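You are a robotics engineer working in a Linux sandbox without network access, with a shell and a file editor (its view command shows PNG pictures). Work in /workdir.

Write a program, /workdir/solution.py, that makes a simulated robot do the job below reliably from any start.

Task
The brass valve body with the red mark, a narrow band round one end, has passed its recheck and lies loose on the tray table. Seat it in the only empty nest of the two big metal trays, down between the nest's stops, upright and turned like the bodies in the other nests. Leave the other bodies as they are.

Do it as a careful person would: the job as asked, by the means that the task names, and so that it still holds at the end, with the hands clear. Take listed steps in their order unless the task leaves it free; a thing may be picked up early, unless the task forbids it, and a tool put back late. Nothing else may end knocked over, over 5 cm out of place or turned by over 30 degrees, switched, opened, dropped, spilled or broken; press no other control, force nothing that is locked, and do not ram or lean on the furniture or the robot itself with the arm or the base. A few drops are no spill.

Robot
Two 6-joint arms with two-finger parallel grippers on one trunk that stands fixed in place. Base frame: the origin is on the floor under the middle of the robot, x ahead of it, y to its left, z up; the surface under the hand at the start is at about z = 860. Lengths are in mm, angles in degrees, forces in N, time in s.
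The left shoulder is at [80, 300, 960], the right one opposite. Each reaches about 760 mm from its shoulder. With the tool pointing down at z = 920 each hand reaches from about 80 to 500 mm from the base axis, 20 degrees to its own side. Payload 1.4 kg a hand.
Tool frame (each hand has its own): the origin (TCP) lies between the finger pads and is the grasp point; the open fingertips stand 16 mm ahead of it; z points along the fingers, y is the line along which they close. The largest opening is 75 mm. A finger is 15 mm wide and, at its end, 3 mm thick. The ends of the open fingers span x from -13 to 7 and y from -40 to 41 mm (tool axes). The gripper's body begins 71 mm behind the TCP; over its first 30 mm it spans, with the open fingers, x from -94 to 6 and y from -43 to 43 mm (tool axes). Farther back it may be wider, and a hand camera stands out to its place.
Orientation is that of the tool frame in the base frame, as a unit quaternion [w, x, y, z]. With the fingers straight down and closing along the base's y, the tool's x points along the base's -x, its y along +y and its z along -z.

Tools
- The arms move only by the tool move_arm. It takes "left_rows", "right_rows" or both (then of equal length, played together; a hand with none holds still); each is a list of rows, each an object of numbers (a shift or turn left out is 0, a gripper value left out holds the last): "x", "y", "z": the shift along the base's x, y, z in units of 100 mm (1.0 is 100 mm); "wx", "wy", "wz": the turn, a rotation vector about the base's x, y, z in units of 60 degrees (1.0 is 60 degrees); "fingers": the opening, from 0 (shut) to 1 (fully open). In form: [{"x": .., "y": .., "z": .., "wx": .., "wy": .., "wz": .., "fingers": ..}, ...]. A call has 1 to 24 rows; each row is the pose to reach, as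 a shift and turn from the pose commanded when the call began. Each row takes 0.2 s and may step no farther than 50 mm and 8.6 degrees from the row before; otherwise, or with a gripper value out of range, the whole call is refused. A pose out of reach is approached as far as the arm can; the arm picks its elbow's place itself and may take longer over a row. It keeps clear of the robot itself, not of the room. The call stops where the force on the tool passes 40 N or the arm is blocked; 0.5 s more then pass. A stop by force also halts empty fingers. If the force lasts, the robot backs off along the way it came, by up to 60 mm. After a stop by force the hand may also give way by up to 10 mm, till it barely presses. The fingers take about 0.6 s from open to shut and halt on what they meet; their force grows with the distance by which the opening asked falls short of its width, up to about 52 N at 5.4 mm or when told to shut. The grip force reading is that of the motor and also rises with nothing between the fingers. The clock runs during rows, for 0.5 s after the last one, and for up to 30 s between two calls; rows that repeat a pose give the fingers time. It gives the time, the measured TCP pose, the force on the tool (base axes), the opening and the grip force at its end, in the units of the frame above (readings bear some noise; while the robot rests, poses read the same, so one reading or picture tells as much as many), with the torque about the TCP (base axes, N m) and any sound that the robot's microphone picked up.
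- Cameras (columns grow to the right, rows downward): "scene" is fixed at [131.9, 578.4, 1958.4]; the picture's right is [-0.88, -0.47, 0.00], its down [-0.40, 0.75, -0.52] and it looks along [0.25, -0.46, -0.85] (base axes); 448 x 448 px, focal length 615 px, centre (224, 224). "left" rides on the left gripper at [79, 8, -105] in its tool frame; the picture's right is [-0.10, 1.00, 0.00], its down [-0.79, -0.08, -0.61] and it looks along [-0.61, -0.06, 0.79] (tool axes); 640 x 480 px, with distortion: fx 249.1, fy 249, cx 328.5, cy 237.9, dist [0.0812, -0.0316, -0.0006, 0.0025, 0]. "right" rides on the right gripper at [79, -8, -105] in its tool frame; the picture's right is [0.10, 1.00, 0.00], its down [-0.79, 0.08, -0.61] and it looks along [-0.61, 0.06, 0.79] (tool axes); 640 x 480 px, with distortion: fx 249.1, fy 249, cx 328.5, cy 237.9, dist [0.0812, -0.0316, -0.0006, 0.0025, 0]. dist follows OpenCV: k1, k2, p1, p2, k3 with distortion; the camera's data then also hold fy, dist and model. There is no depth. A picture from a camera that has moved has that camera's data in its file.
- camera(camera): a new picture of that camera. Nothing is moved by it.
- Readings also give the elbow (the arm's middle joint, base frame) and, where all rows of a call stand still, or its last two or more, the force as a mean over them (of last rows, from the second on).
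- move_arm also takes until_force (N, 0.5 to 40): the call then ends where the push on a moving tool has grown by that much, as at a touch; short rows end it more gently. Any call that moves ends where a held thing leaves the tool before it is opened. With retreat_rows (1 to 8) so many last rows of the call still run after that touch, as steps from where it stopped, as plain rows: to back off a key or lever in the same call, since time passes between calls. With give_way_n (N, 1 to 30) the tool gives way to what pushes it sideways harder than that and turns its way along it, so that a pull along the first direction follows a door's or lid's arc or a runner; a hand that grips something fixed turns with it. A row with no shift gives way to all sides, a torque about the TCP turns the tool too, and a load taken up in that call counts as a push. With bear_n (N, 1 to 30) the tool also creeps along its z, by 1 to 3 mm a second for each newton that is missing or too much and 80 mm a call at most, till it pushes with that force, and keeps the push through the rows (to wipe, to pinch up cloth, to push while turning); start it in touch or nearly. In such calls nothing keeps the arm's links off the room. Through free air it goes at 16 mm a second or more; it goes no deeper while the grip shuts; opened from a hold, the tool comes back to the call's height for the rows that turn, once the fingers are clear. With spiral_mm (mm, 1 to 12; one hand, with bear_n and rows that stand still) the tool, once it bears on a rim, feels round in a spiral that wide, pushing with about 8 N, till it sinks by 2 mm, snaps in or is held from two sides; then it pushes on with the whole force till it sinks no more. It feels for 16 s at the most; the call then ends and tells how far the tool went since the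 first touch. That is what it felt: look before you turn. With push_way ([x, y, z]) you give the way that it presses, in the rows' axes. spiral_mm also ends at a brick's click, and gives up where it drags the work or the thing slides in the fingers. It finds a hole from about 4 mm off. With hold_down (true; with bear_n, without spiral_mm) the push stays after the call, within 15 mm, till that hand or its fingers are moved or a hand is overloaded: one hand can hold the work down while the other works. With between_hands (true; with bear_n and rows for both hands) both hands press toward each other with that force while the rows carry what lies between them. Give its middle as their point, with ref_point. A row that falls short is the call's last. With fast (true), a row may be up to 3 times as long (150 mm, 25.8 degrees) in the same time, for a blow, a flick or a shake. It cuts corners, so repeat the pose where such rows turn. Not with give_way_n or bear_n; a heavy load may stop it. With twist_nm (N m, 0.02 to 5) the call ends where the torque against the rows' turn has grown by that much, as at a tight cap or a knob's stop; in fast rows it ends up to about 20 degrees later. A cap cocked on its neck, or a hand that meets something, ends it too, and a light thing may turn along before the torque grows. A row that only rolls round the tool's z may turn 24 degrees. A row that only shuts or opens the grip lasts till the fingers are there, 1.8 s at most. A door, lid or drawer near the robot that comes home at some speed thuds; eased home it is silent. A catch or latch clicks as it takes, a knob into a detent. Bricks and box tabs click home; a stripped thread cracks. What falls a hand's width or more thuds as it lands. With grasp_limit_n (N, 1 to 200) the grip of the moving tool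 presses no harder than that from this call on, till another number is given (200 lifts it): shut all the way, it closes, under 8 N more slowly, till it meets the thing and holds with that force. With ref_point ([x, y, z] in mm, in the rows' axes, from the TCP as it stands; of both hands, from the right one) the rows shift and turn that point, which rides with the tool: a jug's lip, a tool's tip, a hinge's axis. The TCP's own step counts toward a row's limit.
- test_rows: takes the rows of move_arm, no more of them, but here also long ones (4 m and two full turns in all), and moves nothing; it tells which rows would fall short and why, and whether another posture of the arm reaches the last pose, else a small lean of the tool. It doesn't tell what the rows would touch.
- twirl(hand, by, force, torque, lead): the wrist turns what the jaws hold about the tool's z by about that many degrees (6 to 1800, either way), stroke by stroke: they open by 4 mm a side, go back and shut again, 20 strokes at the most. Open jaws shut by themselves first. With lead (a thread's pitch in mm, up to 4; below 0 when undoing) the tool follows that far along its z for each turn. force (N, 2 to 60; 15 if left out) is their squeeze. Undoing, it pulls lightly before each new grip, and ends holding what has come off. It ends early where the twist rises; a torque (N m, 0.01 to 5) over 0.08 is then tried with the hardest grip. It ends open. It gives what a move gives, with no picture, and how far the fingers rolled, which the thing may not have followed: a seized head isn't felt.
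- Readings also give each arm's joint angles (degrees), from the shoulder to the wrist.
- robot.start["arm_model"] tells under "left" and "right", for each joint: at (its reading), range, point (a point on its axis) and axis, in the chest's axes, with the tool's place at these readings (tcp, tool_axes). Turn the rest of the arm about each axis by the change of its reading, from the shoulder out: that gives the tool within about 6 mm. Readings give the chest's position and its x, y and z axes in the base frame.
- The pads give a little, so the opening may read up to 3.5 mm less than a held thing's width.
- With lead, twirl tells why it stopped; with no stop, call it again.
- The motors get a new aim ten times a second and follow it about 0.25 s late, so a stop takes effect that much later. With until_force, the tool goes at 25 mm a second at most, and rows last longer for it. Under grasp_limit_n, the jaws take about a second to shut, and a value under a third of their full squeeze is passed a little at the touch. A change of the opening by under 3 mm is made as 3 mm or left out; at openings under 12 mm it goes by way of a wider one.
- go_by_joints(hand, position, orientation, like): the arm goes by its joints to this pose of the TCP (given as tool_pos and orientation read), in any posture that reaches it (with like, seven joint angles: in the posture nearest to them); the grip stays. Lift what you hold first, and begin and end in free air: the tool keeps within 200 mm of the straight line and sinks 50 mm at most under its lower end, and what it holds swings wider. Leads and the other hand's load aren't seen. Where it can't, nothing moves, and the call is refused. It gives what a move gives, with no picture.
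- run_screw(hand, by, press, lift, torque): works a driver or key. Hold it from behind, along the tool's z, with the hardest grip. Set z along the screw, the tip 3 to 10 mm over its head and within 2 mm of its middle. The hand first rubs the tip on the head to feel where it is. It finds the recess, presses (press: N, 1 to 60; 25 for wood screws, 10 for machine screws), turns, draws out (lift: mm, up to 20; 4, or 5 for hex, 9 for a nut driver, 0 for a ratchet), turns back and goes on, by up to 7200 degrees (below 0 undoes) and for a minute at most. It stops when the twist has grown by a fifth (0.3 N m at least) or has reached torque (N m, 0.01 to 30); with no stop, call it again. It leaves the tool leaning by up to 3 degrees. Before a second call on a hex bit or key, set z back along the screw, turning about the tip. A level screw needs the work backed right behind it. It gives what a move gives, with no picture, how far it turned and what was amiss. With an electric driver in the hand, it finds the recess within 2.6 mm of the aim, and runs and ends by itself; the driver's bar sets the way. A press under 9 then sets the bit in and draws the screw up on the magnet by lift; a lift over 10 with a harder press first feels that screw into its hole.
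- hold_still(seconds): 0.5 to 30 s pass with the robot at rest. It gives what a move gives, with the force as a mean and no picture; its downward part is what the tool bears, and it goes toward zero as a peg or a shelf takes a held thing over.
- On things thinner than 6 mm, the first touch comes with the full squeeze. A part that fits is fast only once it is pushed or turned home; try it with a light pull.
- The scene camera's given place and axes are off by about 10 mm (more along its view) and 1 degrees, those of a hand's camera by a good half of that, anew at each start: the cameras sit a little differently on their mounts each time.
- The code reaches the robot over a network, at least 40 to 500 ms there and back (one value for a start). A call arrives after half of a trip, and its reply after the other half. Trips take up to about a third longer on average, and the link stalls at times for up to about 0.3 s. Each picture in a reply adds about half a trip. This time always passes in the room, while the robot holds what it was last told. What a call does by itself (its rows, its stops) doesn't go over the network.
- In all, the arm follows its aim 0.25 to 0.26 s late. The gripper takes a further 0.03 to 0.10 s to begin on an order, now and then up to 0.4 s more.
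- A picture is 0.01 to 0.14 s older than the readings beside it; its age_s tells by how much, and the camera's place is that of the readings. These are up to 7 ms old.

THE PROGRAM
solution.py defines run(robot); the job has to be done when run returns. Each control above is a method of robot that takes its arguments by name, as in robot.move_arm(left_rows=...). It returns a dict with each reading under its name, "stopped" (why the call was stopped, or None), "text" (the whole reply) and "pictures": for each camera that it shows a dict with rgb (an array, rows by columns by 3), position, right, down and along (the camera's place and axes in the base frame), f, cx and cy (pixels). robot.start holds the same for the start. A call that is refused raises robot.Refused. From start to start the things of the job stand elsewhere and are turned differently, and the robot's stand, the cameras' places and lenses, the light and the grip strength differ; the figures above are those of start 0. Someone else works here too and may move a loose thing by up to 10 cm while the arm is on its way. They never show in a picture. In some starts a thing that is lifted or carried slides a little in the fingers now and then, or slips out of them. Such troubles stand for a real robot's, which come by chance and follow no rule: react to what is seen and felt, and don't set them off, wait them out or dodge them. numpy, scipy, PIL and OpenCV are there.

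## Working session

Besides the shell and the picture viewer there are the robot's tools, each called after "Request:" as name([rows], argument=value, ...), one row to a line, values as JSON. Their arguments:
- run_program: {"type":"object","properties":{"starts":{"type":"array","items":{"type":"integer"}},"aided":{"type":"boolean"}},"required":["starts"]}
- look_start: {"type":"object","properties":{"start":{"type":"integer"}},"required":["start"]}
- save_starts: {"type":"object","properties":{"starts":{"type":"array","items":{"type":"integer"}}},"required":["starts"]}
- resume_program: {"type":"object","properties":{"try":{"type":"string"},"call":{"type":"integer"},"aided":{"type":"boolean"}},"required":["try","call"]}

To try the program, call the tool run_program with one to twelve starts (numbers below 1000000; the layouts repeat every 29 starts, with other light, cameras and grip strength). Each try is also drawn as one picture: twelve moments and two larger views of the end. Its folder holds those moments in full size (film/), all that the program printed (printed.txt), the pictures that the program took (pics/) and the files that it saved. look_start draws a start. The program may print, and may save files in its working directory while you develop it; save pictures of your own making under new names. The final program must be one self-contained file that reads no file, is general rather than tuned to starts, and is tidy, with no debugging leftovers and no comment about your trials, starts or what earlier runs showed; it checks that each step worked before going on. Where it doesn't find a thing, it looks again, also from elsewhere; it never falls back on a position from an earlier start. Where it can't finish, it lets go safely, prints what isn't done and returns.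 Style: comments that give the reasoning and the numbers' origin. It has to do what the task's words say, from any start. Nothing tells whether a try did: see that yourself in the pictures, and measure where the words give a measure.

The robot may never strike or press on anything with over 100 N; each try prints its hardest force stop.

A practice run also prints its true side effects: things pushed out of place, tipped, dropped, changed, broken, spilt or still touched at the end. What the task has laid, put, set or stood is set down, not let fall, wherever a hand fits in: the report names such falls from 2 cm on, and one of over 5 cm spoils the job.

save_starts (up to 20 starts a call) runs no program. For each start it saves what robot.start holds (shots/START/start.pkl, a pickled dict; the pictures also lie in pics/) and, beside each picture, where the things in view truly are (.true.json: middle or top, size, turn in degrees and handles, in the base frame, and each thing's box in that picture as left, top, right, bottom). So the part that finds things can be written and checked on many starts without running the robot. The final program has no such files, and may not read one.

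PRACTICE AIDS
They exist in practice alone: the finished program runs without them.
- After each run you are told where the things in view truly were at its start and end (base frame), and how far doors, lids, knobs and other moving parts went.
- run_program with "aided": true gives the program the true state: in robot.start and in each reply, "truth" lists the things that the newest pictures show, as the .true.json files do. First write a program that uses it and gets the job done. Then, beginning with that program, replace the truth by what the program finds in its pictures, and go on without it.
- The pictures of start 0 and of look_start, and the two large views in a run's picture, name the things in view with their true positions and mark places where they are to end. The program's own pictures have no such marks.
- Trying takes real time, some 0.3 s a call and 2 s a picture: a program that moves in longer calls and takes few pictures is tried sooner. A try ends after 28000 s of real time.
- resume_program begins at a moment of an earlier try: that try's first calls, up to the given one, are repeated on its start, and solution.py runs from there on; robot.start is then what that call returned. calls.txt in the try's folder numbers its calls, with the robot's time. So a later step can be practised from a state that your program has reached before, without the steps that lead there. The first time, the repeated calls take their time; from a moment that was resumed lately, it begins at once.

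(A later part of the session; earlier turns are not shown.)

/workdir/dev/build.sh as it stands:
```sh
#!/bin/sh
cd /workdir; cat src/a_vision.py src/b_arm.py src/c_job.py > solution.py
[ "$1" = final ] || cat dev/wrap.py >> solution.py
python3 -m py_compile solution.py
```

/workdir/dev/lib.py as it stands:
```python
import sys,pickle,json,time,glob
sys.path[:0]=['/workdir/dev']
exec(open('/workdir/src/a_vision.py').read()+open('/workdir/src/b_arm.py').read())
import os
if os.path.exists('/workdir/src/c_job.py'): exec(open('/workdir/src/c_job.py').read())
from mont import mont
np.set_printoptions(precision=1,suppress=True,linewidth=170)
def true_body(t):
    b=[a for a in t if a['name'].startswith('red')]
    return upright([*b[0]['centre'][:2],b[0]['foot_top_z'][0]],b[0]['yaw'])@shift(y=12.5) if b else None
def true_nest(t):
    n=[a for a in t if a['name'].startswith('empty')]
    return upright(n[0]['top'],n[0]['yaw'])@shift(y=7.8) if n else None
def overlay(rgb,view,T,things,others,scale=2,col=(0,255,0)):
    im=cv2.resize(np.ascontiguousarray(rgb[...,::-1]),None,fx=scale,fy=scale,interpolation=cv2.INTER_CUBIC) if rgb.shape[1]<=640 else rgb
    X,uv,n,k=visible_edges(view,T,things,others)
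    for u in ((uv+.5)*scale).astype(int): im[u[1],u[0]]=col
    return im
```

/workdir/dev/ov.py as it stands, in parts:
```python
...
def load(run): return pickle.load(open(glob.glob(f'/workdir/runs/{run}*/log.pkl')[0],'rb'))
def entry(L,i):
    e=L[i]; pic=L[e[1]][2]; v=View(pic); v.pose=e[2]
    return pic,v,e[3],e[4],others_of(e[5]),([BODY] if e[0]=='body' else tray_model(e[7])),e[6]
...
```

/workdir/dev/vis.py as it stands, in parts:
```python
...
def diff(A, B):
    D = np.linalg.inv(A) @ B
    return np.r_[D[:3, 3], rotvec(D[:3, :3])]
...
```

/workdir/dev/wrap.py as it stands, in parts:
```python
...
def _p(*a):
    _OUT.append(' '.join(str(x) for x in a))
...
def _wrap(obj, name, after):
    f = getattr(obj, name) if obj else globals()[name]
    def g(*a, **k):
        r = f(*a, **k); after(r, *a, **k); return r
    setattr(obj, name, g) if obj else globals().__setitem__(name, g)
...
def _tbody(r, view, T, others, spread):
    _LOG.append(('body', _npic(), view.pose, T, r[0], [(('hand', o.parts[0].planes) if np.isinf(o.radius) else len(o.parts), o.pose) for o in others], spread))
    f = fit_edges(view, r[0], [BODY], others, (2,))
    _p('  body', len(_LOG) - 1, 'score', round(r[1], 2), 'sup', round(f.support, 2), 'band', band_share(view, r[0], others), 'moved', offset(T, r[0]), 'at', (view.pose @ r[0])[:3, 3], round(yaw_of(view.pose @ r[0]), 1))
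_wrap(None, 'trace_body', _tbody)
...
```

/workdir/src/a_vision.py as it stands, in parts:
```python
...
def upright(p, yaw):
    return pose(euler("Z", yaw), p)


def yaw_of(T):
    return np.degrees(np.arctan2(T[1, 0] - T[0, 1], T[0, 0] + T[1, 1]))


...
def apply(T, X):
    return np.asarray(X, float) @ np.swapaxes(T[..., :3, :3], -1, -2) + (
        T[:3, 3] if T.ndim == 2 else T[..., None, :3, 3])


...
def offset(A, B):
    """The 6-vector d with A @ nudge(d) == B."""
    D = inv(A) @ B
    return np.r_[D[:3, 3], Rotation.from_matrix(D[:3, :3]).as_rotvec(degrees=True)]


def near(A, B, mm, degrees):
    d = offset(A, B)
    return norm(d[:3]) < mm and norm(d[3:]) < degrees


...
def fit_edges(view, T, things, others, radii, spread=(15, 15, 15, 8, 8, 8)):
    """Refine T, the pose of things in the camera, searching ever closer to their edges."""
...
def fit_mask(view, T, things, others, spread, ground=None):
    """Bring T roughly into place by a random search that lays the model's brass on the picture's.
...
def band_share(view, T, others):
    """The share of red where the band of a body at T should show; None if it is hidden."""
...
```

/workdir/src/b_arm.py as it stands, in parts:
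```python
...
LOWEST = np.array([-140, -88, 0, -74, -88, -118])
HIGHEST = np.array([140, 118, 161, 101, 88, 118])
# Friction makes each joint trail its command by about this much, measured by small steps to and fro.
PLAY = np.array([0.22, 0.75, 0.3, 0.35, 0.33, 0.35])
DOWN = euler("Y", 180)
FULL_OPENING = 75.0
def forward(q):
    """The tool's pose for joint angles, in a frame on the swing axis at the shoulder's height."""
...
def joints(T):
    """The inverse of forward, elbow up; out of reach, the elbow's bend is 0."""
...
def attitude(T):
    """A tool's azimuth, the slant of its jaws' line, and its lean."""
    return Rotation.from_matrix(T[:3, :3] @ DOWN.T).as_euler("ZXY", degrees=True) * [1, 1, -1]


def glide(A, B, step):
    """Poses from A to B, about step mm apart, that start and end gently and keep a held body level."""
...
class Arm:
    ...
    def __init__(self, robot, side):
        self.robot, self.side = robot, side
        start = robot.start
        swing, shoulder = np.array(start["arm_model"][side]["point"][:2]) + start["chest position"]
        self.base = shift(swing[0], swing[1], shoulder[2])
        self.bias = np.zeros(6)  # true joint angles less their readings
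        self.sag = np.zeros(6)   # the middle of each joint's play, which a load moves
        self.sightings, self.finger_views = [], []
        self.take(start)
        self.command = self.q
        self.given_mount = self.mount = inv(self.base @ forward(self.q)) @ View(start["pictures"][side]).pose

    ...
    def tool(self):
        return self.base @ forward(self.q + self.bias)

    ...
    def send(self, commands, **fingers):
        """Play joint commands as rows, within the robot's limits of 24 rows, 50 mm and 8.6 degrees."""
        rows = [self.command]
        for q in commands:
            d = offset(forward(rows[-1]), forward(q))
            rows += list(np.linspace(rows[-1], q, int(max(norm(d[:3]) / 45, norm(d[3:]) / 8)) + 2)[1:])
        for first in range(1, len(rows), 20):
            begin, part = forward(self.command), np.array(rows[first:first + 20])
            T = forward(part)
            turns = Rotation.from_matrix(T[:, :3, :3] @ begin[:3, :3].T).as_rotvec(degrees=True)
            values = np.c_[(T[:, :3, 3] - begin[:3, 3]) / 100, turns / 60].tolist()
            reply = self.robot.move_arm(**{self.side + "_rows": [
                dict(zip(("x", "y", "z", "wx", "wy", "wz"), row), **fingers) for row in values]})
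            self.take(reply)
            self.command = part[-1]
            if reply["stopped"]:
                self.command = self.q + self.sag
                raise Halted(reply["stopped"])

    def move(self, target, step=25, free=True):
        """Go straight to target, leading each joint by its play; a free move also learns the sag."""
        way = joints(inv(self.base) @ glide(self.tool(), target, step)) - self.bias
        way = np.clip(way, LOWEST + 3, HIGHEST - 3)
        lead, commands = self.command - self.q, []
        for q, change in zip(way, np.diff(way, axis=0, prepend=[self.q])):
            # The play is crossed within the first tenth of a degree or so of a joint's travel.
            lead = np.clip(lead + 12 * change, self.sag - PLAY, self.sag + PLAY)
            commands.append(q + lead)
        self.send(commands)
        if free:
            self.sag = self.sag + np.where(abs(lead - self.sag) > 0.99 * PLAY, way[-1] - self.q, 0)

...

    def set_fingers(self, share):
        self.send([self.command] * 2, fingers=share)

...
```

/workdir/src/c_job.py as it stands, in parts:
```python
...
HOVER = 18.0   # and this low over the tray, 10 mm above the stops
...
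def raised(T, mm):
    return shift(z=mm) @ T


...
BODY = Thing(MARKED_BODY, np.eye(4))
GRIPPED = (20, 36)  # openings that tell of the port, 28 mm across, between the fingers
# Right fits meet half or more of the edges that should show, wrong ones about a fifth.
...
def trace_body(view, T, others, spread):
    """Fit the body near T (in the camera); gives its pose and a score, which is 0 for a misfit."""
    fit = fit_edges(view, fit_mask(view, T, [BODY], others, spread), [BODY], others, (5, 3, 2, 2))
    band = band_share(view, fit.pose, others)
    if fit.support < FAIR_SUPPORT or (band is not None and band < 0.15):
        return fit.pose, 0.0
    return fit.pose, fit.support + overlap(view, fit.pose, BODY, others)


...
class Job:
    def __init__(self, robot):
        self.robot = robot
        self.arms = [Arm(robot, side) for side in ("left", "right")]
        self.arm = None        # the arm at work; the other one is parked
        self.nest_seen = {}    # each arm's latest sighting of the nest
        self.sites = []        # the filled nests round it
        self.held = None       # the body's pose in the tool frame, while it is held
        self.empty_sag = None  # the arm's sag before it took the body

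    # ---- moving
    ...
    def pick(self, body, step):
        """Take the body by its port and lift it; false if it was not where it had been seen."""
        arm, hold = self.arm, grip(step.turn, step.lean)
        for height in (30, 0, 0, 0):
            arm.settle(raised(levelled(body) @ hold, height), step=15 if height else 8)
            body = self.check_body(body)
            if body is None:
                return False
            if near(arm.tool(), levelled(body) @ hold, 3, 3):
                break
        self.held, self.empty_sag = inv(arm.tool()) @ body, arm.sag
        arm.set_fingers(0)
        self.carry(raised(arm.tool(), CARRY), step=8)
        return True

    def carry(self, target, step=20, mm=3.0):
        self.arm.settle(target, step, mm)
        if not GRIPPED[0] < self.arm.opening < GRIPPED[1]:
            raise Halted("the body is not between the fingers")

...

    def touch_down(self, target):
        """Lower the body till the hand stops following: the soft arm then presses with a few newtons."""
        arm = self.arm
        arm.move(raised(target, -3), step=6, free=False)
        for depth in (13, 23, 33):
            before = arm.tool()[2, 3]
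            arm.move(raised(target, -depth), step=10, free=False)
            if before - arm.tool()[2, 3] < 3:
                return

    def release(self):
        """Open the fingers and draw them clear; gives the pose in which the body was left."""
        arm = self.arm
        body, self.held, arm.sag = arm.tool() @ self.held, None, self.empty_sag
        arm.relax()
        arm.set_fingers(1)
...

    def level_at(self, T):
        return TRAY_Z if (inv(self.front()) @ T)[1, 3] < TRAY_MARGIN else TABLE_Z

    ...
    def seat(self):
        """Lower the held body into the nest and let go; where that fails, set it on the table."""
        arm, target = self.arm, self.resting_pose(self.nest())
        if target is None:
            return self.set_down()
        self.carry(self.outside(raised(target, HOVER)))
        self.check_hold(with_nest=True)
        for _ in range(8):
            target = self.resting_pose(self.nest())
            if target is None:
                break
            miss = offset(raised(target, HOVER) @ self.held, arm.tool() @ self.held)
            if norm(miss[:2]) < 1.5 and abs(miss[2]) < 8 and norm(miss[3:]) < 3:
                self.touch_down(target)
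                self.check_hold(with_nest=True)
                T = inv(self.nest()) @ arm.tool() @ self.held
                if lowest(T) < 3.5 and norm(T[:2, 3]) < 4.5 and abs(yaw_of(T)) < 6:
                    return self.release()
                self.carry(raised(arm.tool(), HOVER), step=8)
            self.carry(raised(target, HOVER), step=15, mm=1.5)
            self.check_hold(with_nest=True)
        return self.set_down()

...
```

```bash
cd /workdir; S=2 python3 dev/ov.py 009_start5 30 56 81 90; grep -n -B3 -A1 'STOPPED' runs/009_start5/trace.txt | cut -c1-190 | tail -12; grep -A2 'fingers 0' runs/009_start5/trace.txt | grep fingers; grep -c . runs/009_start5/trace.txt; sed -n 124,150p runs/009_start5/trace.txt | cut -c1-190
```

```text
--
190-  tray 140 sup 0.57 steel 0.9 moved [ 1.3 -1.1 -0.8 -0.1 -0.   0.3] sites 13
191-  calib [-0.   0.6 -0.6  0.2  0.1  0.3] mount [-6.1  8.9 -4.2  1.1 -0.   0.2] seen [689.7  61.  880.3] 91.4 tilt 0.1
192-  HOLD [ 1.6 12.1 42. ] [-106.8    4.    67. ] in nest [  1.7 112.1  18.9   2.3   0.4  -0.7]
193:STOPPED stopped in row 11 (left hand): the held thing left the tool; the commanded pose is now the measured one clock: 198.7
194-left_tool_pos: [672.1, 59.5, 967.0]
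--
432-#pic 325 call 261 left ([590.0, 61.0, 906.0], 92.0, 0)
433-  body 326 score 1.23 sup 0.38 band 0.15384615384615385 moved [-0.4  1.7  0.1 10.6 -1.2  7.5] at [575.1  56.6 882.5] 98.4
434-  HOLD [ 4.4 10.  40.9] [-116.7    2.8   66.5] in nest 
435:STOPPED stopped in row 4 (left hand): the held thing left the tool; the commanded pose is now the measured one clock: 453.2
436-left_tool_pos: [576.3, 61.7, 969.4]
  fingers 0 28.1 57.0 [420.8  24.4 900.2]
  fingers 0 28.1 57.0 [418.1  26.5 900.3]
  fingers 0 28.1 56.7 [427.8  20.8 899.9]
  fingers 0 28.1 57.3 [576.7  57.3 902.7]
  fingers 0 26.9 57.0 [638.7  66.1 922.3]
  fingers 0 28.5 56.6 [585.4  60.8 900.1]
  fingers 0 28.1 57.5 [574.3  64.  900.3]
  fingers 0 28.1 57.2 [578.1  59.7 901.7]
  fingers 0 28.5 57.0 [572.3  61.8 901.2]
  fingers 0 28.1 57.3 [572.9  60.2 902.3]
  fingers 0 24.2 56.8 [531.4  70.1 902.5]
521
  body 90 score 1.25 sup 0.41 band 0.5714285714285714 moved [-1.9 -4.  -0.7 -3.9  0.8 -2.6] at [688.7  59.2 899.7] 88.4
  tray 91 sup 0.51 steel 0.54 moved [-0.5  0.8  2.2  0.3 -0.1  0.2] sites 13
  calib [ 0.   0.6 -0.6  0.1  0.1  0.3] mount [-6.1  8.9 -4.2  1.1 -0.   0.2] seen [688.4  59.5 880.4] 91.2 tilt 0.4
  HOLD [ 2.9 12.6 40.2] [-105.2    3.1   61.4] in nest [-1.8 -4.  17.1 -1.1  0.3 -2.9]
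  move l [676.1  62.1 938.7] [-14.1  61. ] err [ 0.7  0.9 -0.4] 0.3 q [-23.  50.  47.  22. -10.  -2.] sag [-0.5 -0.8 -2.6 -4.6 -0.3  0.3] w 28.1 F [-12.7, 6.3, -3.6] 
#pic 93 call 73 left ([690.0, 68.0, 925.0], 95.0, 5)
  body 94 score 1.22 sup 0.39 band 0.6212121212121212 moved [-0.8 -1.6 -0.2  0.4  0.6 -2.3] at [691.   59.3 898.2] 89.1
  tray 95 sup 0.49 steel 0.54 moved [-2.9  0.7  0.  -0.2  0.  -0.4] sites 13
  calib [ 0.   0.7 -0.7  0.1 -0.1  0.2] mount [-6.1  8.9 -4.2  1.1 -0.   0.2] seen [688.3  56.9 880.2] 91.0 tilt 0.1
  HOLD [ 2.7 14.7 40.3] [-102.9    3.8   61.7] in nest [ 2.7 -3.2 17.8  0.8  0.6 -1.7]
  move l [673.7  59.4 938.5] [-11.9  61.5] err [-0.7 -2.4 -3.4] 0.8 q [-24.  50.  49.  21. -12.  -3.] sag [-0.4 -1.1 -2.7 -4.5 -1.   0.2] w 28.1 F [11.4, -3.7, -2.4] 
  move l [673.7  59.4 938.5] [-11.9  61.5] err [1.1 2.9 0.5] 0.7 q [-24.  50.  49.  21. -13.  -3.] sag [-0.6 -1.  -2.7 -4.3 -0.5  0.4] w 28.1 F [2.8, -0.7, -3.5] 
  move l [673.7  59.4 938.5] [-11.9  61.5] err [-0.8 -2.3 -0.3] 0.4 q [-25.  50.  48.  21. -13.  -3.] sag [-0.4 -1.  -2.7 -4.4 -0.7  0.3] w 28.1 F [-1.8, 2.0, -3.8] 
  move l [673.7  59.4 938.5] [-11.9  61.5] err [0.6 0.8 0.8] 0.4 q [-24.  50.  49.  21. -13.  -3.] sag [-0.5 -1.  -2.7 -4.4 -0.6  0.6] w 28.1 F [5.6, -2.5, -3.1] 
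#pic 100 call 78 left ([687.0, 62.0, 925.0], 97.0, 6)
  body 101 score 1.21 sup 0.35 band 0.4375 moved [ 2.6  5.8 -0.4  1.4 -5.3  3.9] at [683.3  60.1 898.7] 95.1
  tray 102 sup 0.5 steel 0.59 moved [ 3.6 -1.2  1.1 -0.1  0.   0.4] sites 13
  calib [ 0.   0.8 -0.8  0.1  0.   0.3] mount [-6.1  8.9 -4.2  1.1 -0.   0.2] seen [689.7  59.9 880.7] 91.3 tilt 0.0
  HOLD [ 4.5  9.7 40.3] [-106.7   -0.9   64.3] in nest [-0.2  6.  17.4  1.4 -5.1  3.6]
  move l [680.   64.2 939. ] [-15.4  64.3] err [1.3 0.4 0.4] 0.5 q [-22.  48.  53.  15.  -6.  -3.] sag [-0.5 -1.3 -2.1 -4.7 -0.4  0.1] w 28.1 F [8.5, -3.3, -2.6] 
#pic 104 call 80 left ([693.0, 65.0, 926.0], 93.0, 7)
  body 105 score 1.35 sup 0.47 band 0.7419354838709677 moved [-2.6 -6.2  1.2 -1.   3.  -3.8] at [697.5  57.9 900.2] 87.5
  tray 106 sup 0.52 steel 0.54 moved [-0.8 -0.1  0.   0.1  0.1 -0.1] sites 13
  calib [ 0.   0.9 -0.9  0.  -0.1  0.2] mount [-6.1  8.9 -4.2  1.1 -0.   0.2] seen [690.2  59.5 880.5] 91.3 tilt 0.1
  HOLD [ 4.  15.6 39.7] [-103.     1.7   62.7] in nest [-1.4 -7.6 19.5 -1.1  2.5 -3.7]
  move l [674.6  63.2 938.1] [-11.7  62.6] err [-2.2 -0.4 -4.7] 0.6 q [-24.  48.  53.  17. -11.  -5.] sag [-0.5 -1.3 -3.1 -4.2 -0.8  0.4] w 28.1 F [-2.0, 1.5, -6.1] 
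  move l [674.6  63.2 938.1] [-11.7  62.6] err [0.3 0.3 2.1] 0.2 q [-24.  48.  51.  18. -11.  -4.] sag [-0.5 -1.2 -2.8 -4.5 -0.7  0.2] w 28.1 F [-6.6, 3.2, -3.2] 
```

View /workdir/dev/a.png

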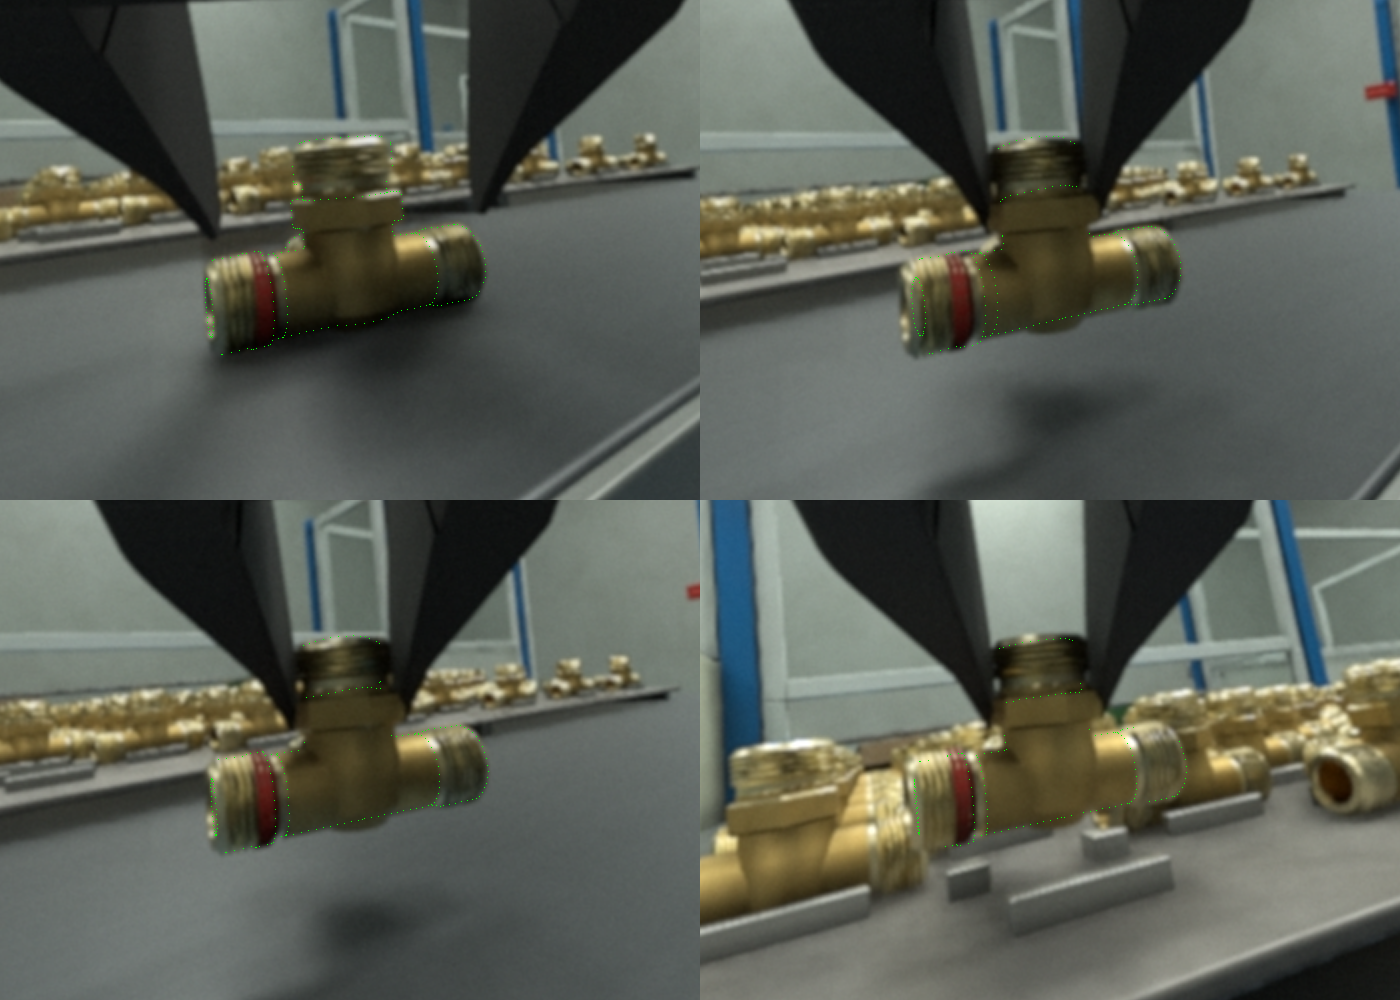

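```bash
cd /workdir; cat > dev/t13.py <<'E'
import sys; sys.argv=sys.argv[:1]
exec(open('/workdir/dev/ov.py').read())
L=load('009_start5')
pic,v,T0,T,oth,things,spread=entry(L,81)
for i in (56,81,85,90,94,101,105):
    pic,v,Ti,T,oth,things,spread=entry(L,i); G=Ti if i==56 else T0
    out=[]
    for sp in ((.01,)*6,(2,2,2,2,2,2),(15,15,15,8,8,8)):
        f=fit_edges(v,G,things,oth,(3,2,2),sp); out.append(f'{f.support:.2f} {offset(G,f.pose)}')
    print(i,*out,sep=' | ')
np.set_printoptions(precision=2)
print('friction'); prev=None
for k,e in enumerate(L[:135]):
    if e[0]=='move' and e[1]=='left':
        if prev is not None: print(k,'dq',e[3]-prev[3],'lead',e[4]-e[3],e[8])
        prev=e
E
python3 dev/t13.py
```

```text
56 | 0.35 [ 0. -0.  0.  0.  0. -0.] | 0.60 [ 0.9 -0.5  0.3 -0.  -0.1  0.2] | 0.61 [ 0.9 -0.5  0.3 -0.  -0.2  0.4]
81 | 0.55 [-0.  0. -0. -0. -0.  0.] | 0.60 [-0.2 -0.  -0.1 -0.3 -0.   0. ] | 0.62 [-0.4 -0.5 -0.1 -1.4  0.1 -0.5]
85 | 0.55 [ 0.  0. -0. -0.  0.  0.] | 0.56 [ 0.1  0.2 -0.1 -0.2 -0.1  0.2] | 0.57 [ 0.3  0.2 -0.1 -1.2 -0.3  0.8]
90 | 0.45 [ 0.  0. -0. -0. -0.  0.] | 0.54 [ 0.2  0.5 -0.3 -0.2 -0.6  0. ] | 0.55 [ 0.4  0.7 -0.3 -0.8 -0.9  0.4]
94 | 0.47 [-0.  0. -0. -0. -0.  0.] | 0.53 [ 0.2  0.4 -0.2 -0.2 -0.5  0.3] | 0.49 [ 0.5  0.8 -0.1 -1.1 -0.8  0.9]
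101 | 0.45 [ 0.  0. -0. -0. -0.  0.] | 0.48 [ 0.2  0.4 -0.2 -0.2 -0.5  0.5] | 0.49 [ 0.5  0.7 -0.1 -1.4 -0.8  1.1]
105 | 0.47 [-0. -0. -0. -0. -0.  0.] | 0.48 [ 0.  -0.  -0.  -0.1 -0.1  0.5] | 0.46 [ 0.2 -0.2  0.2 -1.7 -0.2  1.4]
friction
1 dq [ 18.25 -33.26  32.97 -14.94   0.73   0.45] lead [ 0.06 -0.3   0.07 -0.1   0.17  0.1 ] 74.9
5 dq [-41.49  48.44 -53.62 -18.55  -0.54  -0.95] lead [-0.11  0.5  -0.18  0.04  0.44  0.37] 74.9
12 dq [ 41.59 -48.09  53.51  17.32   0.34   1.52] lead [ 0.07 -0.23  0.07  0.49  0.12 -0.16] 74.9
14 dq [-56.06  31.55 -26.48 -18.59  -0.23  -0.65] lead [-0.11  0.43 -0.26 -0.23  0.36  0.31] 74.9
20 dq [ -1.78 -14.    38.7  -50.97  -6.62  -4.8 ] lead [-0.14 -0.68  0.44 -0.46 -0.18 -0.32] 74.9
21 dq [ 0.02  0.68  0.29 -0.43  0.48  0.19] lead [-0.19  0.53  0.26 -0.25  0.13  0.27] 74.9
22 dq [ 0.05 -0.41  0.01  0.37 -0.12 -0.26] lead [-0.29 -0.84 -0.54  0.29 -0.77 -0.28] 74.9
25 dq [ 0.08  4.22  2.67 -7.42 -0.67  0.14] lead [ 0.07  0.56  0.45 -0.67 -0.28  0.37] 74.9
26 dq [-0.29 -0.07  0.3  -0.57  0.64 -0.29] lead [-0.16 -0.56  0.53 -0.35  0.24 -0.08] 74.9
27 dq [ 0.56 -0.11  0.44  0.05 -0.09  0.51] lead [-0.07 -0.72  0.18  0.62 -0.48  0.09] 74.9
28 dq [-0.5   0.01 -0.31  0.84 -0.08 -0.57] lead [-0.36  0.42 -0.47  0.05 -0.46 -0.31] 74.9
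31 dq [-0.12 -2.27 -1.73  7.03 -0.27  0.02] lead [-0.24 -1.42 -1.25 -1.79 -0.19 -0.3 ] 28.1
32 dq [ -0.89 -11.86   0.7   10.13  -0.59  -0.74] lead [-0.38 -1.17 -0.93 -0.9  -0.5  -0.1 ] 74.9
33 dq [-0.32 -2.92  0.55  2.8  -0.15 -0.07] lead [-0.32 -1.05 -1.19 -0.72 -0.56 -0.19] 74.9
34 dq [  2.17  26.44 -40.65  38.67   3.53  -1.41] lead [ 0.1  -0.29 -2.29 -0.4  -0.12 -0.37] 74.9
40 dq [  0.51 -15.19  38.59 -51.63   0.64   4.83] lead [ 0.14 -1.17 -0.5  -2.36  0.46  0.45] 74.9
41 dq [ 0.33  1.21  1.2  -1.7   0.8   0.42] lead [-0.15 -0.26 -0.51 -1.92  0.24  0.15] 74.9
42 dq [-0.5  -1.04  0.29  0.65 -0.38 -0.66] lead [-0.38 -1.3  -0.97 -1.43 -0.26 -0.18] 74.9
43 dq [ 0.34  0.84  0.05 -0.57  0.41  0.73] lead [-0.07 -0.19 -1.47 -1.77  0.15  0.16] 74.9
46 dq [-0.44  3.83  2.59 -6.98 -0.01 -0.47] lead [-0.32 -0.38 -0.56 -1.93  0.01 -0.3 ] 74.9
47 dq [ 0.38 -0.26  0.1  -0.12 -0.47  0.44] lead [-0.07 -1.81 -0.35 -1.96 -0.32  0.19] 74.9
48 dq [-0.28  0.07  0.56 -0.62  0.63 -0.08] lead [-0.42 -1.   -0.69 -1.38  0.05 -0.63] 74.9
51 dq [-0.09 -2.52 -1.27  7.72  0.1  -0.38] lead [-0.33 -2.14 -2.53 -2.94 -0.06 -0.25] 28.1
52 dq [ 0.24 -0.63 -1.51 -1.26 -0.46  0.22] lead [-0.14 -1.83 -2.26 -4.64 -0.21  0.03] 28.1
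53 dq [-0.53  0.57 -0.06 -1.15  0.77 -0.14] lead [-0.22 -0.6  -1.33 -4.49  0.1  -0.39] 28.1
54 dq [ 0.65 -0.17  0.38  0.18 -0.4   0.11] lead [-0.06 -2.2  -1.38 -3.82 -0.52  0.02] 28.1
57 dq [-0.04 -0.12  0.01  0.11 -0.03 -0.02] lead [-0.1  -2.07 -1.39 -3.93 -0.49 -0.01] 28.1
58 dq [-0.09 -0.42  0.04  0.24 -0.39 -0.01] lead [-0.01 -1.9  -2.14 -3.81 -0.1  -0.01] 28.1
59 dq [-0.    3.71  2.08 -6.24 -0.03 -0.02] lead [ 0.09 -0.58 -0.94 -4.36  0.55  0.02] 28.1
60 dq [ 0.13  1.08  0.63 -3.97  0.48  0.28] lead [-0.04 -0.2  -0.57 -2.85  0.07 -0.27] 28.1
61 dq [ -0.69 -21.62   4.06  17.63  -0.84  -0.34] lead [-0.34 -0.86 -1.37 -1.07 -0.39 -0.55] 74.9
62 dq [  1.01  30.24 -46.8   46.09   1.67  -1.08] lead [-0.12 -0.16 -2.4  -0.09  0.04 -0.57] 74.9
68 dq [ -0.92 -12.33  35.26 -50.02  -2.71   0.68] lead [-0.16 -1.31 -0.54 -2.16  0.16  0.11] 74.9
69 dq [ 0.5   0.77  1.47 -2.08  1.32  0.03] lead [ 0.19 -0.22 -0.75 -1.46  0.28 -0.22] 74.9
70 dq [-0.14 -0.75 -0.13  1.15 -0.5  -0.21] lead [-0.21 -1.39 -1.43 -1.2  -0.42 -0.43] 74.9
73 dq [-0.15  4.76  2.62 -7.25  0.04  0.36] lead [-0.19 -0.41 -0.47 -2.29  0.42  0.32] 74.9
74 dq [ 0.18 -0.88  0.54 -0.82  0.34  0.23] lead [-0.18 -1.56 -0.64 -1.86  0.25  0.14] 74.9
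75 dq [-0.16  0.53 -0.2   0.55 -0.3  -0.47] lead [-0.2  -0.24 -1.22 -1.28 -0.27 -0.26] 74.9
78 dq [ 0.07 -2.33 -1.28  7.07 -0.03 -0.04] lead [-0.26 -2.14 -2.4  -3.13 -0.24 -0.22] 28.1
79 dq [-0.05 -0.78 -1.5  -0.97 -0.   -0.21] lead [-0.28 -1.77 -2.08 -4.72 -0.43 -0.09] 28.1
82 dq [  9.66  15.63 -17.17  -5.45  -8.05   1.37] lead [-0.18 -0.4  -2.43 -4.88 -0.65  0.74] 28.1
83 dq [-0.31 -0.14 -0.12 -0.29 -0.06  0.28] lead [-0.66 -1.9  -2.66 -4.76 -0.8   0.59] 28.1
87 dq [  5.9   22.62 -40.86  19.73   4.26   1.11] lead [-0.11  0.19 -3.57 -3.5   0.24  0.3 ] 28.1
88 dq [ 0.17  0.64 -1.21  0.96  0.67 -0.57] lead [-0.17  0.15 -3.28 -3.9  -0.04 -0.12] 28.1
92 dq [-0.63  0.15 -1.48  2.85 -3.2  -1.95] lead [-0.69 -0.05 -2.89 -4.22 -0.59 -0.01] 28.1
96 dq [-1.15 -0.21  1.27 -1.18 -2.12 -0.53] lead [-0.65 -1.83 -2.35 -4.81 -1.33 -0.13] 28.1
97 dq [ 0.19 -0.32  0.01 -0.03 -1.26 -0.32] lead [-0.36 -1.8  -3.02 -3.97 -0.81  0.07] 28.1
98 dq [-0.33  0.09 -0.13  0.19  0.7   0.29] lead [-0.62 -1.4  -2.96 -4.02 -0.34  0.67] 28.1
99 dq [ 0.26 -0.11  0.12 -0.22 -0.26 -0.35] lead [-0.26 -1.74 -2.41 -4.45 -0.92  0.22] 28.1
103 dq [ 2.42 -1.24  4.23 -6.18  7.12 -0.3 ] lead [-0.27 -2.02 -1.78 -5.09 -0.12 -0.27] 28.1
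107 dq [-1.71 -0.14 -0.17  2.82 -5.23 -1.21] lead [-0.72 -1.57 -3.42 -3.84 -1.17  0.02] 28.1
108 dq [-0.02  0.07 -1.34  0.86 -0.51  0.51] lead [-0.71 -0.46 -3.11 -4.14 -1.06  0.51] 28.1
109 dq [ 0.03 -0.04  0.06 -0.43  0.29 -0.46] lead [-0.61 -0.36 -2.26 -4.71 -0.58  0.05] 28.1
110 dq [-0.07  0.1   0.29  0.58 -0.51  0.31] lead [-0.66 -0.35 -2.3  -4.46 -0.91  0.68] 28.1
113 dq [ -5.95 -21.5   35.1  -13.55  -4.82  -3.43] lead [-0.77 -1.78 -1.49 -5.4  -1.45  0.3 ] 28.1
114 dq [-0.21  0.11  1.01 -0.82 -0.83  0.23] lead [-0.68 -1.   -1.68 -4.82 -1.17  1.09] 28.1
115 dq [-0.05  1.63  0.78 -2.34 -0.21  0.33] lead [-0.63 -0.5  -0.93 -5.42 -0.96  0.76] 28.1
116 dq [ 0.12  2.31  2.9  -5.82  0.28 -0.58] lead [-0.26 -0.32 -0.92 -5.08 -0.38  0.31] 28.1
117 dq [-0.11  0.71  0.65 -3.43 -0.28  0.36] lead [-0.6   0.17 -0.85 -3.56 -0.76  0.65] 28.1
118 dq [ -1.93 -20.18  10.34   9.56  -0.84  -1.73] lead [-0.95 -1.05 -1.11 -0.72 -1.52 -0.02] 74.9
119 dq [  4.77  21.2  -44.65  48.57  11.98   2.77] lead [-0.17  0.31 -2.55 -0.46  0.04  0.17] 74.9
125 dq [ -1.2   -1.06  18.47 -33.14  -8.78  -5.35] lead [-0.86  0.11 -0.81 -1.97 -1.36 -0.01] 74.9
126 dq [-0.41 -0.16  1.   -0.56 -0.95  0.43] lead [-0.7  -1.44 -0.67 -2.21 -1.16  0.78] 74.9
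129 dq [-0.12  2.58  2.8  -5.83  0.6   0.57] lead [-0.66  0.05 -0.58 -2.18 -0.36  0.81] 74.9
132 dq [ 0.1  -0.95 -1.61  5.72  0.37  0.14] lead [-0.66 -2.34 -1.89 -3.23 -0.72  0.67] 28.1
133 dq [ 0.05 -1.21 -0.54 -0.92  0.05  0.33] lead [-0.71 -2.02 -2.06 -4.75 -0.91  0.54] 28.1
134 dq [-0.03  0.24 -0.   -1.25  0.09 -0.52] lead [-0.69 -0.44 -2.23 -4.33 -1.16  0.08] 28.1
```

```bash
cd /workdir; python3 - <<'E'
s=open('src/b_arm.py').read()
s=s.replace('''# Friction makes each joint trail its command by about this much, measured by small steps to and fro.
PLAY = np.array([0.22, 0.75, 0.3, 0.35, 0.33, 0.35])
''','''# Friction makes a moving joint trail its command by about this much, measured by steps to and fro.
PLAY = np.array([0.12, 0.52, 0.28, 0.35, 0.24, 0.28])
# The joints' stiffness in N mm a degree, from how far they yield under the body's weight.
STIFFNESS = np.array([1400, 1400, 1400, 175, 175, 175])
''')
s=s.replace('''        self.sag = np.zeros(6)   # the middle of each joint's play, which a load moves
''','''        self.drift = np.zeros(6)  # what the commands must add, beyond play and load
        self.load = 0.0           # the weight that the commands allow for, in N
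''').replace("self.bias = np.zeros(6)  #","self.bias = np.zeros(6)   #")
s=s.replace("                self.command = self.q + self.sag\n","                self.command = self.q\n")
a=s.index('    def move(self'); b=s.index('    def set_fingers')
s=s[:a]+'''    def lead(self, q):
        """How far the commands must lie ahead of the angles q to hold the load there."""
        rise = (forward(q + 0.01 * np.eye(6))[:, 2, 3] - forward(q)[2, 3]) / np.radians(0.01)
        return self.drift + self.load * rise / STIFFNESS

    def move(self, target, step=25, free=True):
        """Go straight to target, leading each joint by its play; a free move also learns the drift."""
        way = joints(inv(self.base) @ glide(self.tool(), target, step)) - self.bias
        way = np.clip(way, LOWEST + 3, HIGHEST - 3)
        play, commands = self.command - self.q - self.lead(self.q), []
        for q, change in zip(way, np.diff(way, axis=0, prepend=[self.q])):
            # The play is crossed within the first tenth of a degree or so of a joint's travel.
            play = np.clip(play + 12 * change, -PLAY, PLAY)
            commands.append(q + self.lead(q) + play)
        self.send(commands)
        if free:
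            self.drift = self.drift + np.where(abs(play) > 0.99 * PLAY, 0.5 * (way[-1] - self.q), 0)

    def settle(self, target, step=25, mm=2.5):
        """Move, then correct by the readings what friction has left."""
        for _ in range(4):
            self.move(target, step)
            if near(self.tool(), target, mm, 1.5):
                return

    def bear(self, load):
        """Take up or hand over a weight on the spot.  A plain lift would drag the soft arm sideways."""
        self.load = load
        self.send(np.linspace(self.command, self.q + self.lead(self.q), 4)[1:])

'''+s[b:]
open('src/b_arm.py','w').write(s)

s=open('src/c_job.py').read()
s=s.replace('''GRIPPED = ''','''WEIGHT = 2.6        # the body's, in N
GRIPPED = ''')
s=s.replace('''    fit = fit_edges(view, fit_mask(view, T, [BODY], others, spread), [BODY], others, (5, 3, 2, 2))
''','''    stay = fit_edges(view, T, [BODY], others, (4, 3, 2, 2), np.divide(spread, 2))
    moved = fit_edges(view, fit_mask(view, T, [BODY], others, spread), [BODY], others, (5, 3, 2, 2))
    # Against the brass of the tray the wider search can stray, so it has to do clearly better.
    fit = moved if moved.support > stay.support + 0.07 else stay
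''')
s=s.replace("        self.empty_sag = None  # the arm's sag before it took the body\n","")
s=s.replace('''        self.held, self.empty_sag = inv(arm.tool()) @ body, arm.sag
        arm.set_fingers(0)
''','''        # Closing draws the port to the middle between the fingers.
        self.held = inv(arm.tool()) @ body
        self.held[1, 3] -= apply(self.held, [0, 0, hold[2, 3]])[1]
        arm.set_fingers(0)
        arm.bear(WEIGHT)
''')
a=s.index('    def touch_down'); b=s.index('    def level_at')
s=s[:a]+'''    def touch_down(self, target):
        """Lower the body, and hand its weight over to what it stands on."""
        self.arm.move(raised(target, -2), step=6, free=False)
        self.arm.bear(-0.5)

    def release(self):
        """Open the fingers and draw them clear; gives the pose in which the body was left."""
        arm = self.arm
        body, self.held = arm.tool() @ self.held, None
        arm.bear(0.0)
        arm.set_fingers(1)
        self.rise(arm)
        return upright([*body[:2, 3], self.level_at(body)], yaw_of(body))

'''+s[b:]
s=s.replace('''                self.carry(raised(arm.tool(), HOVER), step=8)
''','''                arm.bear(WEIGHT)
                self.carry(raised(arm.tool(), HOVER), step=8)
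''')
s=s.replace("if norm(miss[:2]) < 1.5 and","if norm(miss[:2]) < 2.2 and").replace("step=15, mm=1.5)","step=15, mm=2)")
open('src/c_job.py','w').write(s)
s=open('dev/wrap.py').read()
s=s.replace("arm.sag","arm.drift").replace("'sag'","'drift'")
s+='''_wrap(Arm, 'bear', lambda r, arm, load: _p('  bear', load, arm.tool()[:3, 3], attitude(arm.tool())))
'''
s=s.replace("band_share(view, r[0], others), 'moved'","np.round(band_share(view, r[0], others) or -1, 2), 'moved'")
open('dev/wrap.py','w').write(s)
E
dev/build.sh
```

```text
(no output)
```

Request:
run_program(starts=[5,18], aided=true)

```text
start 5: the program ran to its end; ended at 268 s after 122 calls; force stops 0; side effects: none; picture: runs/010_start5/film.png
truly, at the start (base frame, mm): red-marked valve body middle [441.0, 19.0, 885.0], turned 78.0 degrees; empty tray nest top [691.0, 61.0, 880.0], turned 90.0 degrees; brass valve body middle [696.0, -218.0, 905.0], turned 92.0 degrees; brass valve body middle [696.0, -401.0, 905.0], turned 90.0 degrees; brass valve body middle [740.0, -331.0, 905.0], turned 91.0 degrees; brass valve body middle [696.0, -78.0, 905.0], turned 91.0 degrees; brass valve body middle [740.0, -149.0, 905.0], turned 89.0 degrees; brass valve body middle [740.0, 131.0, 905.0], turned 92.0 degrees; brass valve body middle [740.0, -472.0, 905.0], turned 89.0 degrees; brass valve body middle [696.0, -542.0, 905.0], turned 88.0 degrees; brass valve body middle [785.0, -219.0, 905.0], turned 88.0 degrees; brass valve body middle [830.0, -332.0, 905.0], turned 91.0 degrees; brass valve body middle [785.0, -80.0, 905.0], turned 89.0 degrees; brass valve body middle [740.0, -9.0, 905.0], turned 91.0 degrees
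truly, at the end (base frame, mm): red-marked valve body middle [696.0, 59.0, 905.0], turned 89.0 degrees; empty tray nest top [691.0, 61.0, 880.0], turned 90.0 degrees; brass valve body middle [696.0, -401.0, 905.0], turned 90.0 degrees; brass valve body middle [696.0, -542.0, 905.0], turned 88.0 degrees; brass valve body middle [696.0, -218.0, 905.0], turned 92.0 degrees; brass valve body middle [740.0, -331.0, 905.0], turned 91.0 degrees
Starting over: stopped in row 6 (left hand): the held thing left the tool; the commanded pose is now the measured one
The marked body is seated in the nest.
picks 2 pics 38 ['SEATED True [-1.2 -0.5  1.   0.3 -1.1  0.1]']

start 18: the program ran to its end; ended at 82 s after 39 calls; force stops 0; side effects: none; picture: runs/010_start18/film.png
truly, at the start (base frame, mm): red-marked valve body middle [502.0, 67.0, 885.0], turned 109.0 degrees; empty tray nest top [641.0, 11.0, 880.0], turned 90.0 degrees; brass valve body middle [646.0, -268.0, 905.0], turned 92.0 degrees; brass valve body middle [646.0, -451.0, 905.0], turned 90.0 degrees; brass valve body middle [646.0, -128.0, 905.0], turned 91.0 degrees; brass valve body middle [690.0, -381.0, 905.0], turned 91.0 degrees; brass valve body middle [690.0, -199.0, 905.0], turned 89.0 degrees; brass valve body middle [735.0, -269.0, 905.0], turned 88.0 degrees; brass valve body middle [690.0, -522.0, 905.0], turned 89.0 degrees; brass valve body middle [690.0, 81.0, 905.0], turned 92.0 degrees; brass valve body middle [735.0, -130.0, 905.0], turned 89.0 degrees; brass valve body middle [690.0, -59.0, 905.0], turned 91.0 degrees; brass valve body middle [646.0, -592.0, 905.0], turned 88.0 degrees; brass valve body middle [780.0, -382.0, 905.0], turned 91.0 degrees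; brass valve body middle [780.0, -200.0, 905.0], turned 88.0 degrees; brass valve body middle [824.0, -268.0, 905.0], turned 92.0 degrees
truly, at the end (base frame, mm): red-marked valve body middle [647.0, 11.0, 905.0], turned 89.0 degrees; empty tray nest top [641.0, 11.0, 880.0], turned 90.0 degrees; brass valve body middle [646.0, -451.0, 905.0], turned 90.0 degrees; brass valve body middle [646.0, -268.0, 905.0], turned 92.0 degrees; brass valve body middle [690.0, -381.0, 905.0], turned 91.0 degrees; brass valve body middle [646.0, -592.0, 905.0], turned 88.0 degrees; brass valve body middle [690.0, -522.0, 905.0], turned 89.0 degrees; brass valve body middle [646.0, -128.0, 905.0], turned 91.0 degrees; brass valve body middle [690.0, -199.0, 905.0], turned 89.0 degrees; brass valve body middle [735.0, -451.0, 905.0], turned 92.0 degrees
The marked body is seated in the nest.
picks 1 pics 13 ['SEATED True [ 0.4 -1.3  0.9  0.7 -0.4 -0.3]']
```

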